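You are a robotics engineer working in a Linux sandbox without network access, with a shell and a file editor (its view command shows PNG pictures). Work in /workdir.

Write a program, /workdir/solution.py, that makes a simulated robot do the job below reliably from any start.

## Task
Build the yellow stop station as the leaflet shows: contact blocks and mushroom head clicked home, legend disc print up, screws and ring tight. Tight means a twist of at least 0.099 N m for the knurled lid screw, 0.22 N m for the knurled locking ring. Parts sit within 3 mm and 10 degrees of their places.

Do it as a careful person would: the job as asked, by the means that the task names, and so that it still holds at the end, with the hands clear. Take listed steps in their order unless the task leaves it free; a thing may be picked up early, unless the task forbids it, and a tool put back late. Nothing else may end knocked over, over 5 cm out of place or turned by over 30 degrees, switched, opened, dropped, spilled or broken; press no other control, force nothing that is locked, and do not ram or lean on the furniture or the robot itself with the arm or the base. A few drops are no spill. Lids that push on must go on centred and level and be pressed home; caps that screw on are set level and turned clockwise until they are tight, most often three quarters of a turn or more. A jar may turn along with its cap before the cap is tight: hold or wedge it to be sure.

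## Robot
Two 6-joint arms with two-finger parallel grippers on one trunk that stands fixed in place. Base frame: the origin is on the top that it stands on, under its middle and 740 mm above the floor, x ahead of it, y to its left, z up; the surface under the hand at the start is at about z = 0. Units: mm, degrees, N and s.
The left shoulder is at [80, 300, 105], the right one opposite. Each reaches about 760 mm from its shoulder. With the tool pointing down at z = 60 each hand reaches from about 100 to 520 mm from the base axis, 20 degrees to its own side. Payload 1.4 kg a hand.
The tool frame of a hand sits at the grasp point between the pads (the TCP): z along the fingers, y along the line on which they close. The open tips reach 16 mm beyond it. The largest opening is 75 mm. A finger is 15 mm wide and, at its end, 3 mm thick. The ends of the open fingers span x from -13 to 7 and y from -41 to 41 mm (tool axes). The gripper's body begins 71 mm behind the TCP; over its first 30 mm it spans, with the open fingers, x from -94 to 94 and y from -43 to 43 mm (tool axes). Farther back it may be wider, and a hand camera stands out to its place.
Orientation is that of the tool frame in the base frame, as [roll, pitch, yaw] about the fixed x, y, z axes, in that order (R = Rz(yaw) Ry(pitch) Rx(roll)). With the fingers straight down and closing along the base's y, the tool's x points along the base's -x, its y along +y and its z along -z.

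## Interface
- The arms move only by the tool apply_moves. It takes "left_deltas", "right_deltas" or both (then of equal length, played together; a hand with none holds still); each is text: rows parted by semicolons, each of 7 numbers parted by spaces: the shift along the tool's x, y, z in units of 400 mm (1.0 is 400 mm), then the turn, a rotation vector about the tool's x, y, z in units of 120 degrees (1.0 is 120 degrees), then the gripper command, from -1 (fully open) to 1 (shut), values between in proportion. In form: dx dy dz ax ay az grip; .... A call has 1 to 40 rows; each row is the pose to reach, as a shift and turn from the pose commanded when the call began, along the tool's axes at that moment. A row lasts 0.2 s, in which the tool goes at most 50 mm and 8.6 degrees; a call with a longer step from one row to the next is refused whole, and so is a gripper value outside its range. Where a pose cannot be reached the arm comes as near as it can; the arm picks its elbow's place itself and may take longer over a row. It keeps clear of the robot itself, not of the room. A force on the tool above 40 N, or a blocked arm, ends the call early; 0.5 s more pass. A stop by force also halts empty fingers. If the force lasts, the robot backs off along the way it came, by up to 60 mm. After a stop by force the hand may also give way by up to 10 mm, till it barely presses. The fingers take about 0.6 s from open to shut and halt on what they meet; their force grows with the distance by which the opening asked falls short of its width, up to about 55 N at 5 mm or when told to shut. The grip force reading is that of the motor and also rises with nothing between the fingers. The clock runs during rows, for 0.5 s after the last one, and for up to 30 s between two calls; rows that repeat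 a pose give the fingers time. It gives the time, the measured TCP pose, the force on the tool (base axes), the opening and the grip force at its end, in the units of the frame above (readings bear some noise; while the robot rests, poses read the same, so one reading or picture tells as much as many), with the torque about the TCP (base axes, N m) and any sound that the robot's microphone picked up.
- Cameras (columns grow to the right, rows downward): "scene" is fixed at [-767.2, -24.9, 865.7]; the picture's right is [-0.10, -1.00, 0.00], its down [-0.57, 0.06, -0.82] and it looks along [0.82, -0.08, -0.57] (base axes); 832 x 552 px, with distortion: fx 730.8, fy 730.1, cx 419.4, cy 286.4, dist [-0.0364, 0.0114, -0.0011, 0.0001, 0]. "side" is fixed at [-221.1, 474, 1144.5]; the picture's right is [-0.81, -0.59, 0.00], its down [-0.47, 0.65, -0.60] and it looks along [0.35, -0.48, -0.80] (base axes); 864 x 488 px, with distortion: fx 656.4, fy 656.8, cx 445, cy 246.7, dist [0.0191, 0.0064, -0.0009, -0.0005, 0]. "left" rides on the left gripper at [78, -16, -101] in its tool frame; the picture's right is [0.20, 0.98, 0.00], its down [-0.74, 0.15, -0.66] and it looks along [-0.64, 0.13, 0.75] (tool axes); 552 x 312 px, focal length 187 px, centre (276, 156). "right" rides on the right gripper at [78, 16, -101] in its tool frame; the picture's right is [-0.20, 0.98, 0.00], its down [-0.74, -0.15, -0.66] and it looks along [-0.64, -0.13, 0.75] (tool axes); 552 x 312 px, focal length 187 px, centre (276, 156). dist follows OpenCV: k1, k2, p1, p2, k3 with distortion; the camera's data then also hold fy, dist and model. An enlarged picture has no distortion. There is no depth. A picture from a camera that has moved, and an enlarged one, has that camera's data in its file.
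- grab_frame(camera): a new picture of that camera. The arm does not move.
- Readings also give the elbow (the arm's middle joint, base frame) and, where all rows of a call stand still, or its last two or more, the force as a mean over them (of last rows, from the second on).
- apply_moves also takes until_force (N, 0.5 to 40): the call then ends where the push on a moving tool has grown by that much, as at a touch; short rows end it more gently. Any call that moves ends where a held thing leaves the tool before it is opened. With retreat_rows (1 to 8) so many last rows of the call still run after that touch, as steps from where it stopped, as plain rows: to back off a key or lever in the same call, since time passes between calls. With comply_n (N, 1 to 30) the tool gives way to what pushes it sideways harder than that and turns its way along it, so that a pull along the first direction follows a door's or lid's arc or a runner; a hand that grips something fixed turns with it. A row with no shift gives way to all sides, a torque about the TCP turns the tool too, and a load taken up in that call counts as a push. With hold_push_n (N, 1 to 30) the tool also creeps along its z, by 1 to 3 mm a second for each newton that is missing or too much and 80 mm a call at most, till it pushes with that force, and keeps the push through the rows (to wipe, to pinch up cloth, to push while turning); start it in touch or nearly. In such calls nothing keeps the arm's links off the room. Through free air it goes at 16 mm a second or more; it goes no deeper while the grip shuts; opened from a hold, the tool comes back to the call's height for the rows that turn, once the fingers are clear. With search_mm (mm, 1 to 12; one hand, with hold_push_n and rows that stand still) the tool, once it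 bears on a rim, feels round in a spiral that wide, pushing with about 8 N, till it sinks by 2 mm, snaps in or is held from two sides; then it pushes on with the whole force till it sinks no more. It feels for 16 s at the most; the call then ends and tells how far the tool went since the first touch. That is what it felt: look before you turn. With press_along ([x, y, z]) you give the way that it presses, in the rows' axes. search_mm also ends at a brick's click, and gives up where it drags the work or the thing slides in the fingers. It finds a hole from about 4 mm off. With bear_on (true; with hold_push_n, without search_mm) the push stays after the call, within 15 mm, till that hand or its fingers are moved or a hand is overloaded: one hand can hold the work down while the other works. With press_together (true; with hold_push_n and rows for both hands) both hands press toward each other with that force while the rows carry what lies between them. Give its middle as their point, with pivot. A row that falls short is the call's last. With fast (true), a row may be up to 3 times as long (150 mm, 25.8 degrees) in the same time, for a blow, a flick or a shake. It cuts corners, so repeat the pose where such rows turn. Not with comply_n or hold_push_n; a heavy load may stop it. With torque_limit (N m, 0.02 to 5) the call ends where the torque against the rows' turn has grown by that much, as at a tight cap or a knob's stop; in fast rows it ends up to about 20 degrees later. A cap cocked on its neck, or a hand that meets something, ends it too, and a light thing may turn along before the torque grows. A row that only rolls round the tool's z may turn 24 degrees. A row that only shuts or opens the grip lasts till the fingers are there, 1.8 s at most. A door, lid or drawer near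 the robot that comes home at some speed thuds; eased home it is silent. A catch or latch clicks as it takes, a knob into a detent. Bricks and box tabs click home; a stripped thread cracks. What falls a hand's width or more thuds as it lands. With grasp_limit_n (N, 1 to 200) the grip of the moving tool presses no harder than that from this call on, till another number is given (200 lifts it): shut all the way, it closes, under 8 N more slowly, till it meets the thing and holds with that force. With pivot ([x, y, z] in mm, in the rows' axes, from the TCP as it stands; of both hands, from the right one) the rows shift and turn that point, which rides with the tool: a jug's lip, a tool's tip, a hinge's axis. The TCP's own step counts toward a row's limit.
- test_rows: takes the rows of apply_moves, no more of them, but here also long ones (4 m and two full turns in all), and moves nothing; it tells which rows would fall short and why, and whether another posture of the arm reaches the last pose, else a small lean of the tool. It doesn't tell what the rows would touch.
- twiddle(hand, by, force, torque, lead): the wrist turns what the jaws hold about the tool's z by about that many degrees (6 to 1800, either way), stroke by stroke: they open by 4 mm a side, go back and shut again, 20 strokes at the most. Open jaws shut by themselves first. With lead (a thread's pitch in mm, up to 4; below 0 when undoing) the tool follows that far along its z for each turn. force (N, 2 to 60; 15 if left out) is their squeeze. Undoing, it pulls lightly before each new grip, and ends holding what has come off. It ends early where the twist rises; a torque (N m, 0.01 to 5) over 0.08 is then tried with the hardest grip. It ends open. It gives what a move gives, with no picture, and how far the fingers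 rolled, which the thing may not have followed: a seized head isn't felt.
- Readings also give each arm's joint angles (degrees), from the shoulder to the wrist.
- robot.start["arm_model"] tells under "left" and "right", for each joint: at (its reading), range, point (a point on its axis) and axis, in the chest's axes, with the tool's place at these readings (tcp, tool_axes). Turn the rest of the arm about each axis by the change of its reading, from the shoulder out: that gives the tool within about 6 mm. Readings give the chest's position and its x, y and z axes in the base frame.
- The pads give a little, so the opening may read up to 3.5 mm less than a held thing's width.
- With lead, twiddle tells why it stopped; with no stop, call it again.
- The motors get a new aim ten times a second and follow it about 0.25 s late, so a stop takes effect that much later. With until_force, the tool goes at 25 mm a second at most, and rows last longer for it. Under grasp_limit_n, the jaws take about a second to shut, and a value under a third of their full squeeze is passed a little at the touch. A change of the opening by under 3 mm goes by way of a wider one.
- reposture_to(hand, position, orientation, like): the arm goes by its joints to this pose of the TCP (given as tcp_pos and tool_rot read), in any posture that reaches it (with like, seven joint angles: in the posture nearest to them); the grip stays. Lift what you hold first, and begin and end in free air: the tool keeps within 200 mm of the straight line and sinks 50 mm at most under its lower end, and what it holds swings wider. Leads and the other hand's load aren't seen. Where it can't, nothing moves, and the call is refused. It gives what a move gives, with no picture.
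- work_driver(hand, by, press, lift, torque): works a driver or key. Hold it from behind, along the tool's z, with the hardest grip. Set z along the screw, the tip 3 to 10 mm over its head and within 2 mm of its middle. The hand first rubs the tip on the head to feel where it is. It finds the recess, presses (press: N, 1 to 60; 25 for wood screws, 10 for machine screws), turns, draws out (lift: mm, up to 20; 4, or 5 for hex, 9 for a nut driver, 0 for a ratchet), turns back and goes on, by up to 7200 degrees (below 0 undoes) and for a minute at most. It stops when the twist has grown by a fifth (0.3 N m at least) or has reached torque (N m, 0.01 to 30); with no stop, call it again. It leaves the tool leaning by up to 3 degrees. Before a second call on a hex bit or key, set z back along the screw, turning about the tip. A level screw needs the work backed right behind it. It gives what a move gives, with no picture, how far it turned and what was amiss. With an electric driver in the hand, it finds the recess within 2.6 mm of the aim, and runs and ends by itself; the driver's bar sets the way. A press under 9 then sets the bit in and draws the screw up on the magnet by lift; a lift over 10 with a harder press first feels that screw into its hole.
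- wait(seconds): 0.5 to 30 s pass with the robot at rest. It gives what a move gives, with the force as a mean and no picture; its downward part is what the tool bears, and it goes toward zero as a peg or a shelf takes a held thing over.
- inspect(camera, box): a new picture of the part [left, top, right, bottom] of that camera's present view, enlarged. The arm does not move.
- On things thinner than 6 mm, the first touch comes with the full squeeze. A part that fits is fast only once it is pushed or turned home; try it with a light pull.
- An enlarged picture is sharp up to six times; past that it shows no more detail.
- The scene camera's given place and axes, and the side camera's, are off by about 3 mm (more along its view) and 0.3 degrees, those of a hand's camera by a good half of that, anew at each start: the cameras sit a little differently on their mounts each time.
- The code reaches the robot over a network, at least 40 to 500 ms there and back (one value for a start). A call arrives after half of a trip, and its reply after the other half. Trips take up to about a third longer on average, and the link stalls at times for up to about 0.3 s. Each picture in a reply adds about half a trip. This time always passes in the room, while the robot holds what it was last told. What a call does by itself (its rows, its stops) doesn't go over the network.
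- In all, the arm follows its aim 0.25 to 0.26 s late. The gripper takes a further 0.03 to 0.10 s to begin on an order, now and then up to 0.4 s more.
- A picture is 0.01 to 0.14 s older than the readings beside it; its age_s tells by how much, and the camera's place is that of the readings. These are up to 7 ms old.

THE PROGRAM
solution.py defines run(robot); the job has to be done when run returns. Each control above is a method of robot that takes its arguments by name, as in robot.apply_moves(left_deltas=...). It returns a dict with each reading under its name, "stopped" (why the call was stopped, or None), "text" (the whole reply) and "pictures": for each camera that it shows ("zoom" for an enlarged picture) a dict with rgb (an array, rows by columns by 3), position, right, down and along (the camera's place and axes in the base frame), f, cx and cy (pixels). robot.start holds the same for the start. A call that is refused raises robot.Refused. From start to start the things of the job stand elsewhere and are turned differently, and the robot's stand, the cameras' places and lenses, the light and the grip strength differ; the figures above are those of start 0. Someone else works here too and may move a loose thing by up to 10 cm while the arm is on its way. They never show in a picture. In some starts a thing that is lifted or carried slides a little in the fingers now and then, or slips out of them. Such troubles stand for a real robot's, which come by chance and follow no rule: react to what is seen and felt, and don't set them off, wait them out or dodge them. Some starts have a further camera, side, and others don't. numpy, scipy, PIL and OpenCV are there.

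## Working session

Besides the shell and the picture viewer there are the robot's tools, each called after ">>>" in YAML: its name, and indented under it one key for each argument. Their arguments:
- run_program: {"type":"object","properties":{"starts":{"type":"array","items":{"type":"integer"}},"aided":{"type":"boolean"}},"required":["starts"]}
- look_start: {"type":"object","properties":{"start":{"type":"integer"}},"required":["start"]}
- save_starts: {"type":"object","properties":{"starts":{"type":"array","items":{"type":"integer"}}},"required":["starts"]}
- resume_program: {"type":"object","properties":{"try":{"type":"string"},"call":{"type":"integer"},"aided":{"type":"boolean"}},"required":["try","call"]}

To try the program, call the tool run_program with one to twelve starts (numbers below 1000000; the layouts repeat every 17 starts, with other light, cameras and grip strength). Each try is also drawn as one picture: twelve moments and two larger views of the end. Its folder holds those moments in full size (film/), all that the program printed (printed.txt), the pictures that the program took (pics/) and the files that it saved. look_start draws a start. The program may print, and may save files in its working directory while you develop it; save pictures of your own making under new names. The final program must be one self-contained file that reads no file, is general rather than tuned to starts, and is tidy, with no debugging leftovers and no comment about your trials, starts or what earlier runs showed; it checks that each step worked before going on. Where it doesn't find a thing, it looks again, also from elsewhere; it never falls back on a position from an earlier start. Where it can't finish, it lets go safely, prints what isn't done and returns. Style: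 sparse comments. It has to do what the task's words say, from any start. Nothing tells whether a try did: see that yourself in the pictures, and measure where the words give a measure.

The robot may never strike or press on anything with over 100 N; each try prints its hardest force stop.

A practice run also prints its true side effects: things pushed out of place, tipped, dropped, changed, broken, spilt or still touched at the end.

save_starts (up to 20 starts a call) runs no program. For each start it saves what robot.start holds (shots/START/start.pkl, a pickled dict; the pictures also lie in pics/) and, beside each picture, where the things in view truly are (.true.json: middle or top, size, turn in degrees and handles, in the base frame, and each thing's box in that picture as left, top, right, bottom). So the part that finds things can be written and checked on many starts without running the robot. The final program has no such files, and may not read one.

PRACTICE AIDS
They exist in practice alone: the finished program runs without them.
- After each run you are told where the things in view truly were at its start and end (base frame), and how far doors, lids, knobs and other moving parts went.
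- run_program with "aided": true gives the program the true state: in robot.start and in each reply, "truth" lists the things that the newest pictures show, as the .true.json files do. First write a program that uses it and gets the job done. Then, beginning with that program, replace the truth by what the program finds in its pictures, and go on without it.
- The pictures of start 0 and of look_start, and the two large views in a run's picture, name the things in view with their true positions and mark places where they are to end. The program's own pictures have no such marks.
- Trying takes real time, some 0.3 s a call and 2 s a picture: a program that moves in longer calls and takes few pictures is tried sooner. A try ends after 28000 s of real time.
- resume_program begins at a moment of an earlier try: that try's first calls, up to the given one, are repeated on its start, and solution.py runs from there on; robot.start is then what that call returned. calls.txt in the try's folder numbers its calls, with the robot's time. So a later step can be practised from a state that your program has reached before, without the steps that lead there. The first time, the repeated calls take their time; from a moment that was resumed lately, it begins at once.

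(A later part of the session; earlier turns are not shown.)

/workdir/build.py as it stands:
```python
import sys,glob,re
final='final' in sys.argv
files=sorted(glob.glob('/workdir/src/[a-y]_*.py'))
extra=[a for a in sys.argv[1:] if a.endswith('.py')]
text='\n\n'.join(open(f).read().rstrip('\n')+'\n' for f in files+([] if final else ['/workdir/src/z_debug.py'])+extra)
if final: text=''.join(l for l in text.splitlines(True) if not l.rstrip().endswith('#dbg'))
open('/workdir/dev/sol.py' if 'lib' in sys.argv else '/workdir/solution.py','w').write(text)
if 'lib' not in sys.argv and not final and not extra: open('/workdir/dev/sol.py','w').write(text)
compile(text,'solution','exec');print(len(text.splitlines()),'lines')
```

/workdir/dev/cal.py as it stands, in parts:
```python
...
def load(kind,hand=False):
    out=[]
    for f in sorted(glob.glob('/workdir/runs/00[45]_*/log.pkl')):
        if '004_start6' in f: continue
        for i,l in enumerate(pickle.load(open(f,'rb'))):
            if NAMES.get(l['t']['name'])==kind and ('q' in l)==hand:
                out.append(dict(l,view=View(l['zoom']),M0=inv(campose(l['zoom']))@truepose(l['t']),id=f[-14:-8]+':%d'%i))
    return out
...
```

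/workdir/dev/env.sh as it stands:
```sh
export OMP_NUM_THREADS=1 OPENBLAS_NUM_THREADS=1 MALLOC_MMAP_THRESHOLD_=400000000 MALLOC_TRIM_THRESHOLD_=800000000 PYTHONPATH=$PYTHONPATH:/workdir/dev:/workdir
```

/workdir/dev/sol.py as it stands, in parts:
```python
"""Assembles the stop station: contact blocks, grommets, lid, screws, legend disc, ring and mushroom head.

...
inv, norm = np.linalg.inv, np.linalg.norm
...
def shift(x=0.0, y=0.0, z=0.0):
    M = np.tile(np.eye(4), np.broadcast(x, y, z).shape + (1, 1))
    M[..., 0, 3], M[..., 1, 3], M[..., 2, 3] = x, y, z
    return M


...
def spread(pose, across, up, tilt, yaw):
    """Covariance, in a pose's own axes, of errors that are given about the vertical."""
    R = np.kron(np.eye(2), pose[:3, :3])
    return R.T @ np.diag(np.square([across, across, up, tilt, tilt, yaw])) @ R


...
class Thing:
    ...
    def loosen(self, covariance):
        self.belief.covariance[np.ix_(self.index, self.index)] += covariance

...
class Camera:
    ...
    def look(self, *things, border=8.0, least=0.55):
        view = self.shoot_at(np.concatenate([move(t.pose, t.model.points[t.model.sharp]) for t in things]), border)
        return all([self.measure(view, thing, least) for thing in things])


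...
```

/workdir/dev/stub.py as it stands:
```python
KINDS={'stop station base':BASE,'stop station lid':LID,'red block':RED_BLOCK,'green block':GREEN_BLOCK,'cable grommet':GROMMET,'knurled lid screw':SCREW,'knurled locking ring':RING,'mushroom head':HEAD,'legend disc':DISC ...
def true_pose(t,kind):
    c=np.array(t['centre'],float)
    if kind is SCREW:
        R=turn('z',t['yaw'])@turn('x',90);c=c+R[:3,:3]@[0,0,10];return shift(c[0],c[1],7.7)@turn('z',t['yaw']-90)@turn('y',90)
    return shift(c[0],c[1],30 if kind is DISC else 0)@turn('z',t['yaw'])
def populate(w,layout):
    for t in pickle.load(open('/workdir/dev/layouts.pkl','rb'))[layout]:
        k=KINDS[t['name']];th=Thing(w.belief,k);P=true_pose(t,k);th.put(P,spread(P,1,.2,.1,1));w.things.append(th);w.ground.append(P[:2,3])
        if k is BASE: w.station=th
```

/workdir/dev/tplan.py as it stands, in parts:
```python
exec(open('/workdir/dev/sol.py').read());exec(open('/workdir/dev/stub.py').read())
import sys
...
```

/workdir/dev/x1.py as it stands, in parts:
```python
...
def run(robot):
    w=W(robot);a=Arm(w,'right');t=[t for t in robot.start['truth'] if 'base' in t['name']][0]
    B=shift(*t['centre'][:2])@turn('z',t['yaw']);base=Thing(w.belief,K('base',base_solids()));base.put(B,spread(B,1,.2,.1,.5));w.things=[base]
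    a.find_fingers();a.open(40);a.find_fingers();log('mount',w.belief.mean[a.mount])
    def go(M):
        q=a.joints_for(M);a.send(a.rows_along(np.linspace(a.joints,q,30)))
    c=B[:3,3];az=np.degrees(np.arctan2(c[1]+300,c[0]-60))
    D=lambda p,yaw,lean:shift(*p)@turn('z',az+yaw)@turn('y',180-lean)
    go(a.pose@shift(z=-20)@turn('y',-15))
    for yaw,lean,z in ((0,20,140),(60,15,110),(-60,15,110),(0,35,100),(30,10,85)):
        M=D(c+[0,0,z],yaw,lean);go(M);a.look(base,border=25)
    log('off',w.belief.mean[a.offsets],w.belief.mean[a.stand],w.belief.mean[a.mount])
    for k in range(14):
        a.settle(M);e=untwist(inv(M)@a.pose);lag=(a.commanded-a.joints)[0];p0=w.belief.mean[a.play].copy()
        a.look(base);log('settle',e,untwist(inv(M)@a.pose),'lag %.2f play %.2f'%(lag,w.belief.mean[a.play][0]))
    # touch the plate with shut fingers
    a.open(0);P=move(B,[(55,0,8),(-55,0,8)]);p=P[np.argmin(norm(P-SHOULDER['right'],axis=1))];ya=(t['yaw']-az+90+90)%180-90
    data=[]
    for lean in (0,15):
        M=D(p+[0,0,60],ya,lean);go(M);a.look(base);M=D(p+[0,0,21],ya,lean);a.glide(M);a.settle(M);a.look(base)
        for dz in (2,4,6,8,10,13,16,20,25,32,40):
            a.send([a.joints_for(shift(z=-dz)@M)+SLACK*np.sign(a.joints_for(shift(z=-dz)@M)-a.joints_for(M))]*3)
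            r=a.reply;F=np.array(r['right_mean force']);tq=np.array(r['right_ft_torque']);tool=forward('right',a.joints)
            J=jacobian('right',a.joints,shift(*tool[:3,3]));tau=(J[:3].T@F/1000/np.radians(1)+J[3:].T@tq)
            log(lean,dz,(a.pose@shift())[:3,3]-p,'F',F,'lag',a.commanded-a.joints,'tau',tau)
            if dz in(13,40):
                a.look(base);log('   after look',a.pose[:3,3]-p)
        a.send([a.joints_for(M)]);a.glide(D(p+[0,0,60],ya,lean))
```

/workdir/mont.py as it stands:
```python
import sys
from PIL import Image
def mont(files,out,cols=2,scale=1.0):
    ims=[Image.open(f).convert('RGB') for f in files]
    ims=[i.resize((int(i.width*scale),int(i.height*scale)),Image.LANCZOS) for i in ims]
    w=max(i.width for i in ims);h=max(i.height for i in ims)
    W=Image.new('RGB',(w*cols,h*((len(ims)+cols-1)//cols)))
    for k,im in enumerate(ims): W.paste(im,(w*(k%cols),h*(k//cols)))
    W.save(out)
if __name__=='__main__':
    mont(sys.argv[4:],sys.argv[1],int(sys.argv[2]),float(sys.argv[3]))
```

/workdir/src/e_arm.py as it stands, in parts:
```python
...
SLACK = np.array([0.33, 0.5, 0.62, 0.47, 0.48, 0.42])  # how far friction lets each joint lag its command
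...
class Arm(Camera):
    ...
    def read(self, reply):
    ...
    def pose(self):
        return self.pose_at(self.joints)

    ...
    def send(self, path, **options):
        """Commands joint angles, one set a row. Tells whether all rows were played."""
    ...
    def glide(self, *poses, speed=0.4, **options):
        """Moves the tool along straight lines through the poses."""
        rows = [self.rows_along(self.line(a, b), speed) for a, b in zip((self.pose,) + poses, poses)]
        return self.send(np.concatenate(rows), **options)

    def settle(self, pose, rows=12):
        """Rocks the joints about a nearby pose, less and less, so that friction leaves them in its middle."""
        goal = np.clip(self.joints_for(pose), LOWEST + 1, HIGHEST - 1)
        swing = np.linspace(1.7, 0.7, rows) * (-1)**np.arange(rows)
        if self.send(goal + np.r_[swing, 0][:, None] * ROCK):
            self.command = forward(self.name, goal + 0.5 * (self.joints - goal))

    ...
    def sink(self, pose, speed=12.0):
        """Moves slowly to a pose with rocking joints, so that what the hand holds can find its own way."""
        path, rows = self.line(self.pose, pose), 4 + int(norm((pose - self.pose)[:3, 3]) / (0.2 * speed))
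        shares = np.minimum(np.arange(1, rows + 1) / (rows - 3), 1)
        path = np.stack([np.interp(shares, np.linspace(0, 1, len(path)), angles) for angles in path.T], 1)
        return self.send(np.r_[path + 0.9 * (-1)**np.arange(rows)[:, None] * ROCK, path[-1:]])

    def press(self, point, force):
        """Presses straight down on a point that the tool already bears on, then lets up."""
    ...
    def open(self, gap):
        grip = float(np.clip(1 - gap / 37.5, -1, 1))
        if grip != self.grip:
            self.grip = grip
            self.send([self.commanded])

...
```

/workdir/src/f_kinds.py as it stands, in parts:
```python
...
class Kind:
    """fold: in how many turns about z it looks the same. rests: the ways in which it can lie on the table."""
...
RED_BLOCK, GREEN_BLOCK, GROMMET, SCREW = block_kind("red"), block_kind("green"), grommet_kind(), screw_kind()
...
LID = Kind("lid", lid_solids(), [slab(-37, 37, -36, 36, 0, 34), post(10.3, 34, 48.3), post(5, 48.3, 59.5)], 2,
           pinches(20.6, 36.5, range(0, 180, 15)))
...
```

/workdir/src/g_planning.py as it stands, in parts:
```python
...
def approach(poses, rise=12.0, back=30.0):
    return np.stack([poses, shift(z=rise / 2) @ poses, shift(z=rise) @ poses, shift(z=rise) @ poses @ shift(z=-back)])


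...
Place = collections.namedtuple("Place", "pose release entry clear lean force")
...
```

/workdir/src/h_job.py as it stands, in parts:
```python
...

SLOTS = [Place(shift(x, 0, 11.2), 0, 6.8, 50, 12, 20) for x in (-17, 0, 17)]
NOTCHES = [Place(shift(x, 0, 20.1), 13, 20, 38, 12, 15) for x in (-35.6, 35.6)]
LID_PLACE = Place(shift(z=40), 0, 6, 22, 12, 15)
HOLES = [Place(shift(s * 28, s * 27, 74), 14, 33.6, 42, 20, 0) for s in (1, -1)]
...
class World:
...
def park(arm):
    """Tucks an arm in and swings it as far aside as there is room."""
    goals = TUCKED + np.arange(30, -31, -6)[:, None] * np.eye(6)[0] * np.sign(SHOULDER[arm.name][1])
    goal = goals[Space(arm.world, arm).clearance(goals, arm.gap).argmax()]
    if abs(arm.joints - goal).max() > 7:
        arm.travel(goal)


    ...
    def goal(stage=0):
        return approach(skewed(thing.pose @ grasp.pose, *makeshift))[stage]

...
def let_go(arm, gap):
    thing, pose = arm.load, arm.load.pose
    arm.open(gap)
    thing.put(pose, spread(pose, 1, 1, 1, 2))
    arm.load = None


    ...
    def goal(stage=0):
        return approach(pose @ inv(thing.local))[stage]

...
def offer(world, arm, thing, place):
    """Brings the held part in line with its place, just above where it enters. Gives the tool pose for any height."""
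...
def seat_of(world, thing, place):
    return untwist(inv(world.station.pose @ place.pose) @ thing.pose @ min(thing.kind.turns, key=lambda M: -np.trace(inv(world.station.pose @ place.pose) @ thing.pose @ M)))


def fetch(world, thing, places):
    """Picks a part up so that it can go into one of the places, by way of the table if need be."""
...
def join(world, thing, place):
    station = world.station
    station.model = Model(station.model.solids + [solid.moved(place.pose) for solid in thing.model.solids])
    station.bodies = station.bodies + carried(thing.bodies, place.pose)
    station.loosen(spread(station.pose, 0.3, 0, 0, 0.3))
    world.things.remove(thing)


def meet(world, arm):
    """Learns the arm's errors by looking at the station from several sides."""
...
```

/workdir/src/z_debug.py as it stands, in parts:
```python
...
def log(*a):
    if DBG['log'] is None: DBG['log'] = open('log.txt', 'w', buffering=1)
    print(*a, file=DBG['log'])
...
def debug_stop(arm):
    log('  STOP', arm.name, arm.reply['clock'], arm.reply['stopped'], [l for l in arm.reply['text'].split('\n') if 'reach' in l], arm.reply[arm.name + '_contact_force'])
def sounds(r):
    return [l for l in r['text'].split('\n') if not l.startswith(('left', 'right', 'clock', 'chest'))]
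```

```bash
cd /workdir; cat runs/012_start4/log.txt | cut -c1-220
```

```text
  fit001 right fingers ok s=0.97 z=1.4 len=186 [-2.87  0.07  5.18  0.01  0.04 -0.05]
  fit002 right fingers ok s=0.96 z=0.7 len=206 [ 0.08  0.05 -0.16  0.03 -0.01  0.01]
  fit003 right base ok s=0.94 z=1.5 len=739 [ 9.59  9.83 -1.2   1.17 -3.    0.62]
  fit004 right base ok s=0.92 z=1.0 len=838 [ 0.52 -0.28  1.06  0.1  -0.34  0.14]
  fit005 right base ok s=0.90 z=0.9 len=864 [ 0.51  0.49 -0.02  0.24 -0.22  0.03]
  fit006 right base ok s=0.93 z=1.1 len=705 [-0.01 -1.06 -0.39 -0.12  0.03  0.09]
  plan red block right total 4.8 direct lean 12 w 33.6 0.0 None tilt 0.00
  fit007 right red block ok s=0.93 z=1.9 len=189 [-1.31 -0.01  0.99  0.1   0.42  0.26]
  fit008 right red block ok s=0.88 z=2.3 len=193 [ 0.86  1.17  0.84  0.01  0.29 -0.05]
  fit009 right red block ok s=0.87 z=1.5 len=193 [ 0.94  0.44  0.26  0.02  0.17 -0.19]
  fit010 right red block ok s=0.92 z=1.0 len=192 [ 0.38  0.29  0.18  0.01  0.11 -0.12]
  at grasp [-0.04 -0.13 -2.38  0.05 -0.08 -0.03]
  at grasp [-1.06  0.9  -1.56  0.15  0.01  0.08]
  shut 32.8 33.6 55.9
  fit011 right red block(held) ok s=0.93 z=1.1 len=171 [-0.89  0.37  0.24  0.51  0.79 -0.25]
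  fit012 right base ok s=0.93 z=1.5 len=822 [ 0.6   1.11 -0.53  0.01 -0.11 -0.08]
  fit013 right red block(held) ok s=0.80 z=0.6 len=169 [ 0.1   0.01 -0.    0.01 -0.05 -0.03]
  fit014 right base ok s=0.90 z=0.9 len=682 [ 0.22 -0.16 -0.29  0.01 -0.08  0.02]
  fit015 right red block(held) ok s=0.85 z=0.8 len=178 [ 0.18 -0.02  0.07  0.01 -0.07  0.  ]
  miss [-0.16 -0.67 11.94 -0.09  0.2  -0.06]
  fit016 right base ok s=0.91 z=0.5 len=669 [ 0.07  0.23 -0.1  -0.   -0.04 -0.03]
  fit017 right red block(held) ok s=0.85 z=0.6 len=179 [ 0.11 -0.01  0.03  0.01 -0.07  0.04]
  miss [ 0.2  -0.01 11.39  0.01  0.   -0.14]
  >> sunk t=67 F [1.8, 0.1, 3.4] gap 32.8 []
  seat [-1.15  0.38  6.03  0.17  0.42 -0.12]
  press 8 F [0.3, 0.5, 7.68] z 53.7 ['heard: snap']
  seat [ 0.24 -0.01  0.51 -0.11 -0.29  0.01]
  press 14 F [1.28, 0.72, 16.66] z 53.4 []
  seat [ 0.11 -0.58  0.39 -0.01 -0.29  0.1 ]
  press 20 F [-0.35, -0.21, 21.69] z 53.1 []
  seat [ 0.6  -0.09  0.58 -0.1  -0.3   0.01]
  fit018 right base ok s=0.94 z=1.2 len=648 [ 0.21 -0.43 -0.18 -0.01 -0.1   0.04]
  fit019 right red block(held) ok s=0.85 z=0.3 len=141 [ 0.03 -0.02  0.05 -0.01 -0.02  0.02]
  seat [ 0.26  0.02  0.85 -0.07 -0.3   0.04]
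  fit020 right base ok s=0.90 z=2.0 len=696 [-0.66  0.27  0.26  0.03  0.01  0.02]
  fit021 right red block ok s=0.78 z=1.6 len=150 [ 0.66 -0.06  1.45  0.18  0.67  0.28]
  seat [ 0.85 -0.11  2.15  0.11  0.36  0.35]
  >> done t=82 F [-3.7, -0.9, -2.9] gap 40.0 []
  plan green block right total 4.2 direct lean 12 w 33.6 0.0 None tilt 0.00
  fit022 right green block ok s=0.90 z=1.0 len=190 [ 0.15  0.43 -0.16 -0.07 -0.2   0.05]
  fit023 right green block ok s=0.86 z=1.2 len=192 [-0.1  -0.81 -0.03 -0.07 -0.14 -0.23]
  at grasp [ 0.14 -0.52 -0.26 -0.08  0.01 -0.05]
  shut 33.0 33.6 56.3
  fit024 right green block(held) ok s=0.87 z=0.9 len=174 [ 0.41 -0.13 -0.52 -0.22 -0.62 -0.36]
  fit025 right base ok s=0.92 z=1.0 len=706 [ 0.28  0.88 -0.27  0.02 -0.03 -0.04]
  fit026 right green block(held) ok s=0.78 z=0.5 len=183 [-0.05  0.01 -0.02 -0.02 -0.04 -0.06]
  fit027 right base ok s=0.90 z=0.8 len=550 [-0.22  0.19  0.09  0.01 -0.06 -0.05]
  fit028 right green block(held) ok s=0.82 z=0.8 len=176 [-0.1   0.02 -0.01  0.02  0.18  0.03]
  miss [-1.46  0.74 10.17  0.17  0.41  0.07]
  fit029 right base ok s=0.90 z=0.4 len=539 [-0.   -0.11  0.03 -0.02 -0.05 -0.01]
  fit030 right green block(held) ok s=0.84 z=0.5 len=176 [-0.07  0.02  0.02  0.    0.09  0.06]
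  miss [-0.44 -0.07 10.17  0.03  0.18  0.03]
  >> sunk t=113 F [0.8, 0.1, 1.2] gap 33.0 []
  seat [-0.29 -0.45  3.47  0.05  0.14 -0.05]
  press 8 F [-1.02, -0.42, 7.36] z 55.0 ['heard: snap']
  seat [ 0.16 -0.64  0.83  0.05  0.04 -0.05]
  press 14 F [1.87, 1.07, 17.18] z 54.5 []
  seat [ 0.56 -0.09  0.63  0.15  0.04 -0.17]
  press 20 F [-0.85, -0.72, 20.87] z 54.4 []
  seat [ 0.68 -0.23  0.76  0.04  0.13 -0.25]
  fit031 right base ok s=0.90 z=0.9 len=530 [ 0.32  0.18 -0.17 -0.02 -0.06 -0.06]
  fit032 right green block(held) ok s=0.82 z=0.5 len=145 [-0.01  0.03  0.05  0.02  0.03  0.01]
  seat [ 0.62 -0.08  1.12  0.09  0.16 -0.21]
  fit033 right base ok s=0.85 z=0.7 len=609 [-0.15  0.03  0.15 -0.01 -0.03  0.02]
  fit034 right green block ok s=0.89 z=2.0 len=156 [-0.13  0.36  1.66  0.32 -1.11  0.61]
  seat [ 0.69 -0.44  2.64 -0.21  1.26  0.4 ]
  >> done t=128 F [3.5, 1.5, -1.5] gap 39.9 []
  plan red block right total 5.0 direct lean 12 w 33.6 0.0 None tilt 0.00
  fit035 right red block ok s=0.80 z=1.8 len=191 [ 0.94  0.4  -0.52 -0.14 -0.33  0.26]
  fit036 right red block ok s=0.68 z=1.8 len=192 [-0.65  0.48 -0.48 -0.14 -0.2   0.03]
  fit037 right red block ok s=0.76 z=1.6 len=193 [-0.61  0.53 -0.18 -0.08 -0.13  0.14]
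  fit038 right red block ok s=0.85 z=1.0 len=192 [-0.1   0.22 -0.01 -0.05 -0.09  0.04]
  at grasp [-0.16  0.57 -1.11 -0.05 -0.03 -0.2 ]
  at grasp [-0.38 -0.14 -0.43 -0.   -0.03 -0.02]
  shut 33.1 33.6 56.0
  fit039 right red block(held) ok s=0.86 z=1.5 len=178 [ 0.79 -0.52 -0.52 -0.76 -0.69 -0.12]
  fit040 right base ok s=0.90 z=0.5 len=518 [-0.06  0.07 -0.19 -0.01 -0.04  0.07]
  fit041 right red block(held) ok s=0.77 z=1.1 len=182 [-0.08  0.01 -0.12 -0.07  0.17 -0.07]
  fit042 right base ok s=0.83 z=0.9 len=498 [-0.23 -0.02  0.32 -0.   -0.03  0.01]
  fit043 right red block(held) ok s=0.85 z=0.8 len=154 [-0.05 -0.01 -0.03 -0.05  0.21 -0.02]
  miss [-1.26  1.02 10.79  0.08  0.45 -0.13]
  fit044 right base ok s=0.85 z=0.7 len=483 [ 0.26  0.45  0.03 -0.02 -0.03 -0.09]
  fit045 right red block(held) ok s=0.86 z=0.4 len=156 [-0.04 -0.01  0.   -0.04  0.09 -0.01]
  miss [-0.17 -0.16 10.1  -0.21  0.23  0.19]
  >> sunk t=171 F [0.0, -0.8, 2.7] gap 33.1 []
  seat [-0.46  0.5   5.82  0.35  0.41  0.2 ]
  press 8 F [-0.41, 0.11, 7.1] z 55.2 ['heard: snap']
  seat [ 0.05 -0.96  1.04  0.07  0.1   0.44]
  press 14 F [0.19, 0.12, 16.08] z 54.9 []
  seat [ 0.64 -0.72  1.01  0.17  0.    0.52]
  press 20 F [0.13, -0.17, 21.46] z 54.7 []
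  seat [ 0.82 -0.29  1.02  0.17  0.    0.42]
  fit046 right base ok s=0.85 z=1.6 len=523 [ 0.47 -0.06 -0.36 -0.02 -0.07 -0.02]
  fit047 right red block(held) ok s=0.82 z=0.4 len=130 [ 0.05 -0.   -0.02 -0.    0.05 -0.01]
  seat [ 0.75 -0.02  0.97  0.22 -0.04  0.32]
  fit048 right base ok s=0.79 z=0.6 len=619 [ 0.06  0.36  0.08 -0.01 -0.03 -0.07]
  fit049 right red block ok s=0.86 z=2.0 len=147 [ 0.63 -0.06  1.23  0.05 -1.47  0.1 ]
  seat [0.09 0.   2.13 0.17 1.41 0.44]
  >> done t=186 F [-0.3, -0.4, -1.3] gap 40.0 []
  plan grommet right total 4.2 direct lean 12 w 21 0.0 None tilt 0.00
  fit050 right grommet ok s=0.82 z=1.4 len=126 [ 1.96  0.41  0.08 -0.05  0.01  0.26]
  fit051 right grommet ok s=0.81 z=0.9 len=126 [-0.3  -0.27  0.19 -0.02  0.03 -0.03]
  fit052 right grommet ok s=0.80 z=0.6 len=137 [-0.32  0.01  0.07 -0.02  0.05 -0.08]
  at grasp [-0.33 -0.48 -1.14 -0.07 -0.03  0.14]
  at grasp [ 0.08  0.48 -0.28 -0.03 -0.04 -0.14]
  shut 19.9 21 56.1
  fit053 right grommet(held) ok s=0.85 z=0.7 len=89 [-0.36  0.18 -0.11  0.23  0.53  0.29]
  fit054 right base ok s=0.76 z=1.1 len=835 [ 0.61  0.65  0.   -0.02 -0.13 -0.14]
  fit055 right grommet(held) ok s=0.93 z=0.4 len=91 [-0.12  0.02 -0.12  0.   -0.03  0.02]
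  fit056 right base ok s=0.73 z=0.5 len=865 [ 0.01  0.06  0.11 -0.02 -0.07 -0.03]
  fit057 right grommet(held) ok s=0.91 z=0.3 len=79 [-0.08 -0.   -0.09  0.01 -0.09 -0.01]
  miss [ 0.65  0.54 26.16  0.21  0.04 -0.07]
  fit058 right base ok s=0.75 z=1.3 len=852 [-0.26 -0.92 -0.03 -0.02 -0.05  0.11]
  fit059 right grommet(held) ok s=0.89 z=0.3 len=74 [-0.05 -0.01 -0.07 -0.    0.01 -0.  ]
  miss [-0.04  0.42 23.73  0.02  0.17 -0.03]
  >> sunk t=225 F [-0.1, -0.1, -0.1] gap 19.7 []
  seat [-0.6   0.85 15.7  -0.03  0.38 -0.03]
  fit060 right base ok s=0.75 z=0.6 len=837 [ 0.2   0.38  0.06 -0.01 -0.04 -0.06]
  fit061 right grommet(held) ok s=0.86 z=0.4 len=49 [ 0.01 -0.02 -0.03 -0.01  0.04 -0.01]
  seat [-0.38  0.17 15.95 -0.02  0.4  -0.01]
  fit062 right base ok s=0.73 z=1.0 len=859 [-0.06  0.51  0.14  0.01 -0.02 -0.05]
  fit063 right grommet ok s=0.94 z=1.8 len=44 [  0.52   0.01 -14.11   0.12  -0.    -0.14]
  seat [ 0.08  0.11  1.85  0.09  0.4  -0.13]
  >> done t=228 F [-1.9, -1.2, -2.2] gap 27.0 []
  plan grommet right total 4.1 direct lean 12 w 21 0.0 None tilt 0.00
  fit064 right grommet ok s=0.92 z=0.8 len=125 [ 0.92  0.07 -0.05  0.   -0.04  0.32]
  fit065 right grommet ok s=0.85 z=0.9 len=131 [-0.33 -0.5  -0.03  0.01 -0.1  -0.16]
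  fit066 right grommet ok s=0.86 z=0.9 len=138 [-0.36 -0.27 -0.04  0.01 -0.07 -0.08]
  at grasp [ 0.7   0.32  0.62 -0.1   0.16  0.14]
  shut 19.9 21 56.4
  fit067 right grommet(held) ok s=0.92 z=0.7 len=85 [ 0.18 -0.11 -0.33  0.02 -0.53  0.15]
  fit068 right base ok s=0.86 z=0.5 len=529 [ 0.19  0.41 -0.09  0.   -0.02 -0.05]
  fit069 right grommet(held) ok LOOSE s=0.85 z=0.5 len=87 [-1.13  0.21 -0.57  0.16  1.23 -0.14]
  fit070 right base ok s=0.80 z=0.5 len=545 [-0.05  0.12  0.1   0.02 -0.03 -0.05]
  fit071 right grommet(held) ok s=0.87 z=0.5 len=84 [-0.13  0.03  0.    0.08  0.33  0.23]
  miss [-1.05 -0.04 23.16  0.22  0.49  0.34]
  fit072 right base ok s=0.82 z=0.8 len=549 [ 0.01 -0.41 -0.03  0.   -0.04  0.05]
  fit073 right grommet(held) ok s=0.89 z=0.3 len=86 [ 0.    0.01 -0.06 -0.01  0.16  0.07]
  miss [ 0.02 -0.68 23.06  0.02  0.26 -0.1 ]
  fit074 right base ok s=0.81 z=0.6 len=554 [-0.18 -0.33  0.03  0.   -0.01  0.05]
  fit075 right grommet(held) ok s=0.87 z=0.3 len=88 [ 0.    0.   -0.03  0.    0.09  0.12]
  miss [-1.24 -0.33 23.12  0.05  0.44 -0.21]
  fit076 right base ok s=0.81 z=0.4 len=553 [-0.09 -0.16  0.05  0.01 -0.01  0.03]
  fit077 right grommet(held) ok s=0.90 z=0.2 len=87 [ 0.    0.   -0.02  0.05  0.03  0.08]
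  miss [-1.28  0.58 23.95  0.12  0.2  -0.05]
  fit078 right base ok s=0.82 z=0.5 len=558 [ 0.05 -0.09 -0.03 -0.   -0.03  0.02]
  fit079 right grommet(held) ok s=0.87 z=0.1 len=83 [-0.03  0.01  0.03  0.04  0.02  0.03]
  miss [ 0.37 -0.14 24.52 -0.01 -0.12 -0.02]
  >> sunk t=275 F [-0.2, 0.1, 0.1] gap 19.8 []
  seat [-0.15 -0.77 15.47  0.14  0.39  0.19]
  fit080 right base ok s=0.83 z=0.6 len=501 [-0.16 -0.45  0.01  0.01 -0.01  0.07]
  fit081 right grommet(held) ok s=0.79 z=0.2 len=88 [-0.02 -0.01  0.03 -0.07  0.   -0.07]
  seat [ 0.47 -0.2  15.6   0.19  0.35 -0.07]
  fit082 right base ok s=0.79 z=1.1 len=628 [-0.04  0.6   0.21  0.    0.03 -0.1 ]
  fit083 right grommet ok s=0.96 z=1.9 len=118 [ -0.98   0.03 -12.6    0.02  -0.58  -0.15]
  seat [ 1.36 -0.23  2.97  0.17  0.92 -0.2 ]
  >> done t=278 F [2.1, 1.5, -0.9] gap 26.8 []
  fit084 scene base ok s=0.69 z=1.1 len=1106 [-5.77 -0.36  1.4  -0.04  0.31  0.07]
  fit085 side base ok s=0.86 z=0.7 len=939 [-4.06  0.03  3.57  0.03  0.15 -0.03]
```

```bash
cd /workdir; . dev/env.sh; cd runs/012_start4; python3 ../../mont.py /tmp/a.png 3 1.0 fits/017.jpg fits/021.jpg fits/049.jpg fits/059.jpg fits/063.jpg fits/083.jpg; python3 ../../mont.py /tmp/b.png 2 1.0 $(ls pics/*zoom.png | tail -2)
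```

```text
(no output)
```

View /tmp/a.png

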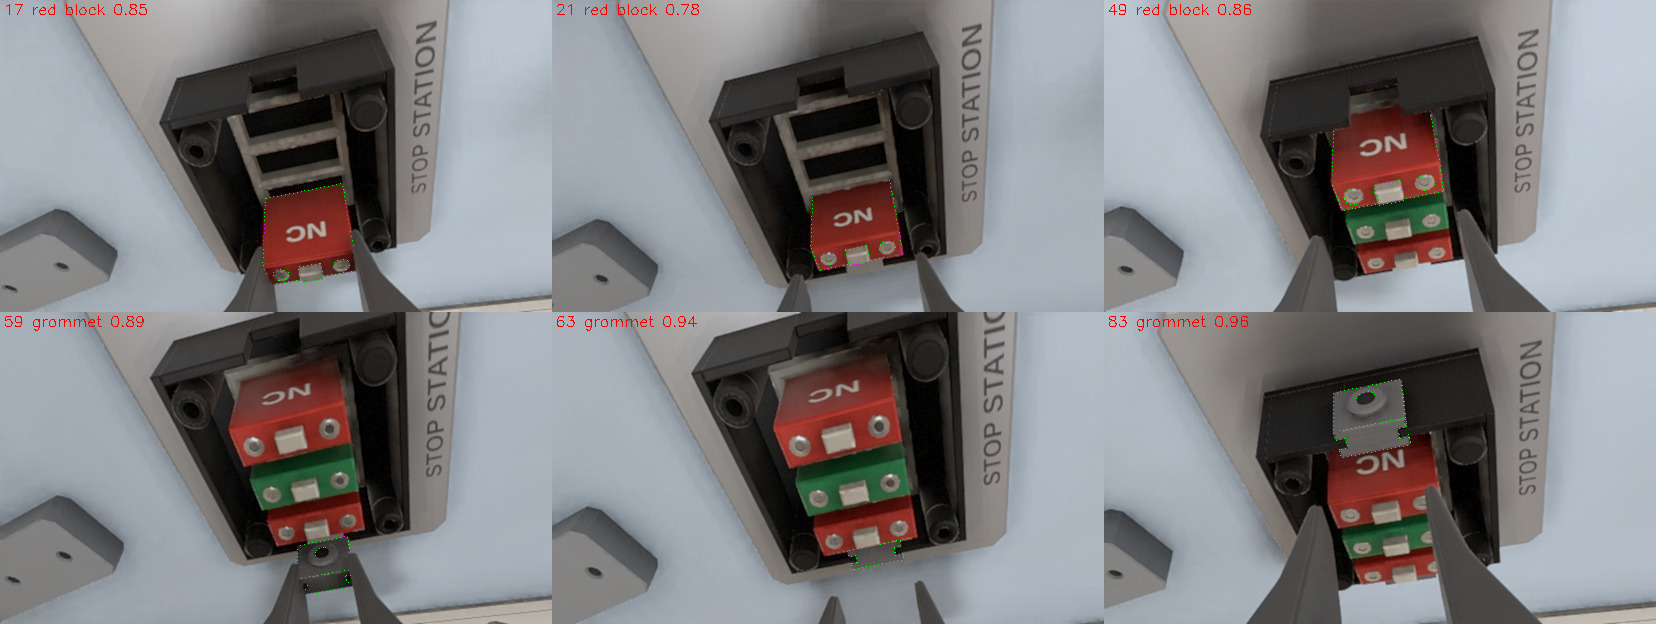

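View /tmp/b.png

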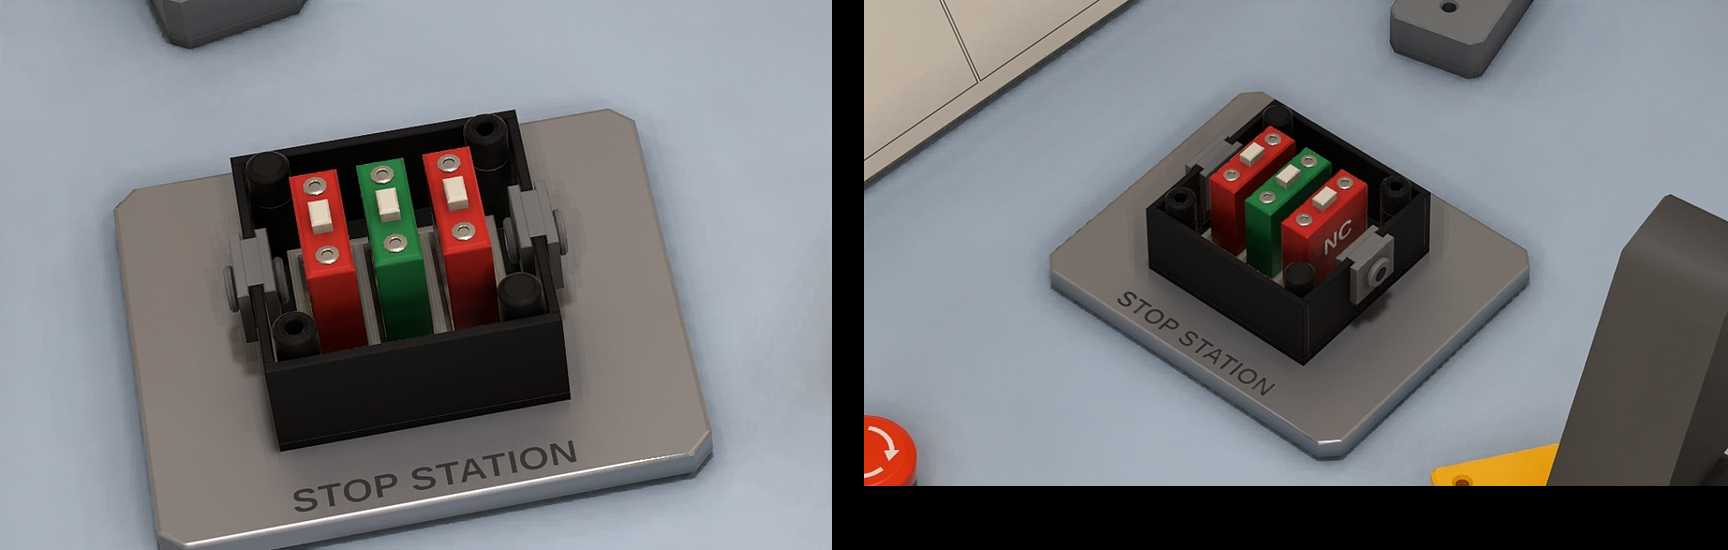

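```bash
cd /workdir; . dev/env.sh
cat >> src/z_debug.py <<'EOF'
import sys, types
class Counting:
    def __init__(s, robot): s.r = robot; s.n = 0; s.start = robot.start; s.Refused = robot.Refused
    def __getattr__(s, k):
        f = getattr(s.r, k)
        def g(**a):
            s.n += 1; s.last = f(**a); return s.last
        return g
class _P(pickle.Pickler):
    def persistent_id(s, o):
        if isinstance(o, Counting): return ('robot',)
        if isinstance(o, (Kind, Place, type, types.FunctionType)):
            for k, v in globals().items():
                if v is o and (k.isupper() or getattr(v, '__module__', 0) == Kind.__module__): return ('g', k)
                if isinstance(v, list) and k.isupper():
                    for i, u in enumerate(v):
                        if u is o: return ('l', k, i)
def checkpoint(w, name, *extra):
    n = w.robot.n
    with open('ck_%d.pkl' % n, 'wb') as f: _P(f).dump((w, n, extra))
    log('CHECKPOINT', n, name, 't=%.0f' % w.robot.last['clock'] if 'clock' in w.robot.last else '')
def restore(robot):
    class U(pickle.Unpickler):
        def persistent_load(s, p): return robot if p[0] == 'robot' else globals()[p[1]] if p[0] == 'g' else globals()[p[1]][p[2]]
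    w, robot.n, extra = U(open(open('/workdir/dev/resume.txt').read().strip(), 'rb')).load()
    return (w,) + extra
EOF
python3 - <<'EOF'
p='src/h_job.py';s=open(p).read()
s=s.replace("Place(shift(x, 0, 11.2), 0, 6.8, 50, 12, 20)","Place(shift(x, 0, 13.1), 0, 5.5, 49, 12, 14)").replace("Place(shift(x, 0, 20.1), 13, 20, 38, 12, 15)","Place(shift(x, 0, 22), 11.5, 18, 36, 12, 10)")
open(p,'w').write(s)
p='src/e_arm.py';s=open(p).read()
s=s.replace("        return self.send(np.r_[path + 0.9","        path += 0.5 * SLACK * np.tanh((path[-1] - path[0]) / 0.3)\n        return self.send(np.r_[path + 0.9")
open(p,'w').write(s)
EOF
cat > dev/x2.py <<'EOF'
exec(open('/workdir/dev/stub.py').read())
def layout_of(robot):
    t=[t for t in robot.start['truth'] if 'base' in t['name']][0]
    L=pickle.load(open('/workdir/dev/layouts.pkl','rb'))
    return min(L,key=lambda k:norm(np.subtract([u for u in L[k] if 'base' in u['name']][0]['centre'],t['centre'])))
def tell(arm,what):
    log('  >>',what,'t=%.0f'%arm.reply['clock'],'F',arm.reply[arm.name+'_contact_force'],'T',arm.reply[arm.name+'_ft_torque'],'gap',arm.gap,sounds(arm.reply))
def first(w,k): return [t for t in w.things if t.kind is k][0]
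def x_block(w,kind,pl):
    th=first(w,kind);arm,pl=fetch(w,th,[pl]);goal=offer(w,arm,th,pl)
    arm.sink(goal(-2));tell(arm,'sunk');log('  seat',seat_of(w,th,pl))
    arm.press(th.pose[:3,3],pl.force);log('  seat',seat_of(w,th,pl))
    arm.look(w.station,th);log('  seat',seat_of(w,th,pl))
    let_go(arm,arm.gap+7);arm.glide(shift(z=25)@arm.pose);arm.look(w.station,th);log('  seat',seat_of(w,th,pl));join(w,th,pl);tell(arm,'done')
def x_grommet(w,pl,push):
    th=first(w,GROMMET);arm,pl=fetch(w,th,[pl]);goal=offer(w,arm,th,pl)
    arm.sink(goal(pl.release));tell(arm,'sunk');log('  seat',seat_of(w,th,pl))
    let_go(arm,arm.gap+7);M=arm.pose;arm.glide(shift(z=22)@arm.pose);th.loosen(spread(th.pose,0,8,0,0));arm.look(w.station,th);log('  seat',seat_of(w,th,pl))
    if push:
        arm.open(4);arm.settle(shift(z=5)@M);arm.sink(shift(z=-5)@M);arm.press(th.pose[:3,3],15);arm.glide(shift(z=22)@M);th.loosen(spread(th.pose,0,2,0,0));arm.look(w.station,th);log('  seat',seat_of(w,th,pl))
    join(w,th,pl);tell(arm,'done')
def x_screw(w):
    th=first(w,SCREW);arm,pl=fetch(w,th,HOLES[:1]);checkpoint(w,'holding screw',arm,th,pl);goal=offer(w,arm,th,pl)
    for c in w.fixed: c.look(w.station,th)
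    log('  seat',seat_of(w,th,pl))
    arm.sink(goal(pl.release));tell(arm,'sunk');log('  seat',seat_of(w,th,pl));arm.look(w.station,th);log('  seat',seat_of(w,th,pl))
    let_go(arm,arm.gap+10);arm.glide(*approach(arm.pose)[2:]);th.loosen(spread(th.pose,0,8,0,0));arm.look(w.station,th);log('  seat',seat_of(w,th,pl));tell(arm,'done')
    checkpoint(w,'screw in',arm,th,pl)
    for c in w.fixed: c.look(w.station,th)
def run(robot):
    robot=Counting(robot)
    w=World(robot);populate(w,layout_of(robot))
    for a in w.arms: park(a)
    meet(w,w.arms[0])
    for kind,pl in ((RED_BLOCK,SLOTS[0]),(GREEN_BLOCK,SLOTS[1]),(RED_BLOCK,SLOTS[2])): x_block(w,kind,pl)
    x_grommet(w,NOTCHES[0],True);x_grommet(w,NOTCHES[1],False);checkpoint(w,'grommets')
    x_block(w,LID,LID_PLACE);checkpoint(w,'lid')
    x_screw(w)
EOF
python3 build.py dev/x2.py
```

```text
1251 lines
```

>>> run_program:
  starts: [3]
  aided: true

```text
start 3: the program crashed; ended at 429 s after 255 calls; force stops 0; side effects: sb screw0 is still touched; picture: runs/013_start3/film.png
truly, at the start (base frame, mm): stop station base middle [380.0, -214.0, 24.0], turned 47.0 degrees; cable grommet middle [440.0, -133.0, 10.0], turned -3.0 degrees; cable grommet middle [239.0, -36.0, 10.0], turned 127.0 degrees; stop station lid middle [459.0, -444.0, 30.0], turned 30.0 degrees; legend disc middle [576.0, -224.0, 31.0], turned -57.0 degrees; contact block middle [323.0, 17.0, 22.0], turned -90.0 degrees; contact block middle [230.0, -163.0, 22.0], turned 19.0 degrees; contact block middle [291.0, -38.0, 22.0], turned 157.0 degrees; knurled lid screw middle [443.0, -54.0, 8.0], turned 10.0 degrees; knurled lid screw middle [303.0, -128.0, 8.0], turned -99.0 degrees; knurled locking ring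 middle [608.0, -407.0, 5.0], turned 108.0 degrees; mushroom head middle [70.0, -77.0, 11.0], turned -7.0 degrees; screw holder middle [551.0, -186.0, 18.0], turned -57.0 degrees; stop station leaflet middle [563.0, 18.0, 133.0], turned -46.0 degrees
truly, at the end (base frame, mm): stop station base middle [380.0, -214.0, 24.0], turned 47.0 degrees; cable grommet middle [355.0, -239.0, 32.0], turned 47.0 degrees; cable grommet middle [404.0, -188.0, 32.0], turned 47.0 degrees; stop station lid middle [380.0, -214.0, 73.0], turned 47.0 degrees; legend disc middle [576.0, -224.0, 31.0], turned -57.0 degrees; contact block middle [368.0, -226.0, 35.0], turned -133.0 degrees; contact block middle [380.0, -214.0, 35.0], turned 47.0 degrees; contact block middle [391.0, -202.0, 35.0], turned -134.0 degrees; knurled lid screw middle [378.0, -173.0, 113.0], turned 45.0 degrees; knurled lid screw middle [303.0, -128.0, 8.0], turned -99.0 degrees; knurled locking ring middle [608.0, -407.0, 5.0], turned 108.0 degrees; mushroom head middle [70.0, -77.0, 11.0], turned -7.0 degrees; screw holder middle [551.0, -186.0, 18.0], turned -57.0 degrees; stop station leaflet middle [563.0, 18.0, 133.0], turned -46.0 degrees
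Traceback (most recent call last):
  File "solution.py", line 1251, in run
    x_screw(w)
    ~~~~~~~^^^
  File "solution.py", line 1236, in x_screw
    th=first(w,SCREW);arm,pl=fetch(w,th,HOLES[:1]);checkpoint(w,'holding screw',arm,th,pl);goal=offer(w,arm,th,pl)
                                                                                                ~~~~~^^^^^^^^^^^^^
  File "solution.py", line 1109, in offer
    raise Trouble("the station is not seen")
<run_path>.Trouble: the station is not seen
```

```bash
cd /workdir; grep -v ' ok s=0.[789]' runs/013_start3/log.txt | cut -c1-200
```

```text
  plan red block right total 4.4 direct lean 12 w 33.6 0.0 None tilt 0.00
  at grasp [ 1.05 -0.2   1.98  0.09  0.1   0.14]
  at grasp [ 0.1   0.5   0.07 -0.26  0.   -0.07]
  shut 32.7 33.6 50.3
  miss [-0.27  0.11 11.01 -0.15  0.17 -0.17]
  >> sunk t=58 F [1.2, 0.6, 3.1] T [-0.03, 0.04, -0.02] gap 32.7 []
  seat [-0.46 -0.44 -0.58 -0.02 -0.09 -0.28]
  press 14 F [-2.44, -0.1, 13.85] z 53.6 ['heard: snap']
  seat [-0.19  0.1  -1.69 -0.03 -0.29 -0.37]
  seat [-0.23  0.17 -1.05 -0.02 -0.38 -0.35]
  seat [-0.17  0.05 -0.42 -0.16 -0.93  0.34]
  >> done t=65 F [-1.1, -1.1, -2.6] T [-0.03, -0.04, -0.02] gap 40.1 []
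  plan green block right total 3.7 direct lean 12 w 33.6 0.0 None tilt 0.00
  at grasp [0.15 0.61 0.34 0.06 0.04 0.22]
  shut 33.0 33.6 50.4
  miss [ 0.13 -0.18  9.7   0.    0.02 -0.06]
  >> sunk t=96 F [-0.5, 0.4, 1.4] T [-0.07, 0.05, -0.02] gap 32.7 []
  seat [-0.52 -0.08 -0.48 -0.12 -0.09 -0.14]
  press 14 F [-0.74, -0.18, 13.82] z 53.7 ['heard: snap']
  seat [ 0.1   0.76 -1.79 -0.12 -0.1   0.06]
  seat [-0.22  0.19 -0.98 -0.06 -0.06 -0.05]
  seat [-0.06 -0.07 -0.19 -0.35 -0.82 -0.3 ]
  >> done t=103 F [2.0, 1.3, -1.6] T [0.01, -0.04, -0.03] gap 39.9 []
  plan red block right total 4.7 direct lean 12 w 33.6 0.0 None tilt 0.00
  at grasp [-1.21  1.   -0.53 -0.32 -0.16  0.27]
  shut 32.8 33.6 50.8
  miss [ 1.03 -1.42  9.87 -0.43 -0.16 -0.01]
  miss [ 0.31 -0.57 10.09 -0.24 -0.16 -0.25]
  miss [-0.99 -0.11  9.6   0.04  0.02  0.1 ]
  miss [ 0.41 -1.7   8.9  -0.25 -0.24  0.23]
  miss [ 1.15 -1.91  9.16 -0.2  -0.15  0.33]
  miss [-0.32 -0.95 10.66 -0.13  0.03  0.18]
  miss [-0.81  0.3   9.49  0.04  0.11  0.08]
  miss [ 1.78 -1.54  9.31 -0.4  -0.29 -0.05]
  >> sunk t=166 F [1.5, 1.9, 4.4] T [-0.03, -0.01, 0.05] gap 32.8 []
  seat [ 0.13 -0.78  3.43 -0.25 -0.32 -0.18]
  press 14 F [-0.74, -0.15, 11.72] z 55.1 ['heard: snap']
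  seat [-0.56 -0.42 -1.56  0.13 -0.14 -0.28]
  seat [-0.31  0.59 -0.81  0.33 -0.09 -0.12]
  seat [-0.31  0.84  0.08  0.84 -0.67  0.76]
  >> done t=173 F [-0.9, -0.5, -1.8] T [0.0, -0.05, 0.02] gap 39.9 []
  plan grommet right total 4.1 direct lean 12 w 21 0.0 None tilt 0.00
  at grasp [-1.82  0.41 -2.38 -0.04 -0.18  0.1 ]
  at grasp [-2.71  0.49 -0.43 -0.25 -0.47  0.  ]
  shut 20.1 21 51.3
  miss [ 0.73 -1.82 23.14 -0.13 -0.1  -0.2 ]
  miss [-0.56  1.09 21.33  0.27  0.17  0.24]
  fit067 right base ok s=0.69 z=0.6 len=553 [ 0.06  0.13 -0.12 -0.02  0.02  0.03]
  fit068 right grommet(held) ok LOOSE s=0.88 z=0.3 len=95 [-0.1   0.06 -0.21  0.67  1.86  0.56]
  miss [-0.32  1.15 21.67  0.81  1.94  0.48]
  fit069 right base ok s=0.69 z=0.8 len=553 [-0.23 -0.51 -0.05 -0.03  0.   -0.09]
  miss [ 0.31  1.61 21.67  0.38  0.17  0.49]
  miss [ 0.17  0.1  22.46 -0.02 -0.17  0.08]
  >> sunk t=219 F [0.5, -0.3, 0.6] T [0.0, 0.02, 0.01] gap 20.1 []
  seat [ 0.06  0.08 12.59 -0.03 -0.03 -0.2 ]
  fit073 right base ok s=0.67 z=0.9 len=607 [ 0.41  0.59  0.01 -0.   -0.07  0.09]
  seat [-0.87  0.5   0.99 -0.24 -0.37  0.03]
  press 15 F [0.54, 0.01, 14.4] z 52.8 []
  seat [-0.79  0.47  1.3  -0.28 -0.56 -0.15]
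  >> done t=235 F [1.4, -0.8, -2.6] T [0.01, -0.02, 0.04] gap 3.7 []
  plan grommet right total 3.9 direct lean 12 w 21 0.0 None tilt 0.00
  at grasp [ 0.08 -0.05 -0.41 -0.13  0.2   0.11]
  shut 20.0 21 50.6
  miss [-0.72  1.34 23.55  0.19  0.06 -0.13]
  miss [-0.13  0.6  23.33  0.05 -0.02 -0.13]
  miss [ 0.45  0.59 22.68  0.14 -0.05  0.08]
  miss [ 0.45 -0.39 22.32 -0.06 -0.01  0.02]
  >> sunk t=282 F [1.4, 0.1, 1.1] T [-0.02, 0.05, -0.02] gap 20.0 []
  seat [ 0.5  -0.62 11.54 -0.13 -0.24  0.15]
  seat [ 0.01 -0.04 -0.46 -0.19 -0.3   0.  ]
  >> done t=285 F [-0.8, 0.7, -1.1] T [-0.01, -0.03, 0.01] gap 26.9 []
CHECKPOINT 171 grommets 
  plan lid right total 3.6 direct lean 12 w 20.6 0.0 None tilt 0.00
  at grasp [ 0.27 -0.18 -0.75 -0.07 -0.2  -0.12]
  shut 20.7 20.6 50.9
  miss [ 1.05 -0.66 11.33 -0.02 -0.02  0.06]
  miss [0.79 0.17 9.78 0.17 0.08 0.02]
  miss [ 1.19 -0.34  9.71  0.02 -0.12 -0.  ]
  miss [-0.83  0.23 10.25  0.14  0.14  0.22]
  miss [-0.27 -0.36  9.83 -0.07  0.02 -0.11]
  >> sunk t=334 F [-1.2, -0.1, 2.2] T [-0.01, 0.05, -0.02] gap 20.7 []
  seat [-0.1   0.16  4.01 -0.08 -0.42  0.07]
  press 15 F [-0.9, 0.54, 12.1] z 91.4 []
  seat [-0.01 -0.57  0.82 -0.22 -0.27  0.04]
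  fit111 right lid(held) ok LOOSE s=0.93 z=0.5 len=364 [-0.89  0.87 -0.01  1.48  1.36  0.17]
  seat [-0.42  0.76  1.16  1.36  1.05  0.3 ]
  seat [-0.33  0.73  1.22  1.16  1.02  0.26]
  >> done t=340 F [-2.7, -1.1, -2.9] T [0.03, -0.07, 0.02] gap 27.6 []
CHECKPOINT 204 lid 
  plan screw left total 15.7 [201.4  -61.72   7.7 ] lean 22 w 15.4 0.0 None tilt 0.00
  at grasp [ 0.26  0.19  0.16 -0.07  0.22 -0.01]
  shut 14.4 15.4 50.8
  plan screw left total 17.9 [137.72   1.4    7.7 ] lean 12 w 15.4 0.0 None tilt -0.00
  at grasp [-1.28  0.41 -1.85 -0.03 -0.44 -0.17]
  at grasp [ 1.97 -0.48 -0.54 -0.05  0.45  0.12]
  shut 14.7 15.4 51.0
  plan screw left total 10.9 direct lean -35 w 15.4 0.0 None tilt -0.00
  at grasp [-0.28  0.11 -0.57 -0.07 -0.17 -0.05]
  shut 14.6 15.4 50.9
CHECKPOINT 252 holding screw 
  fit128 left base BAD s=0.51 z=2.3 len=474 [-3.18  0.55  1.74  0.04  1.51  0.53]
```

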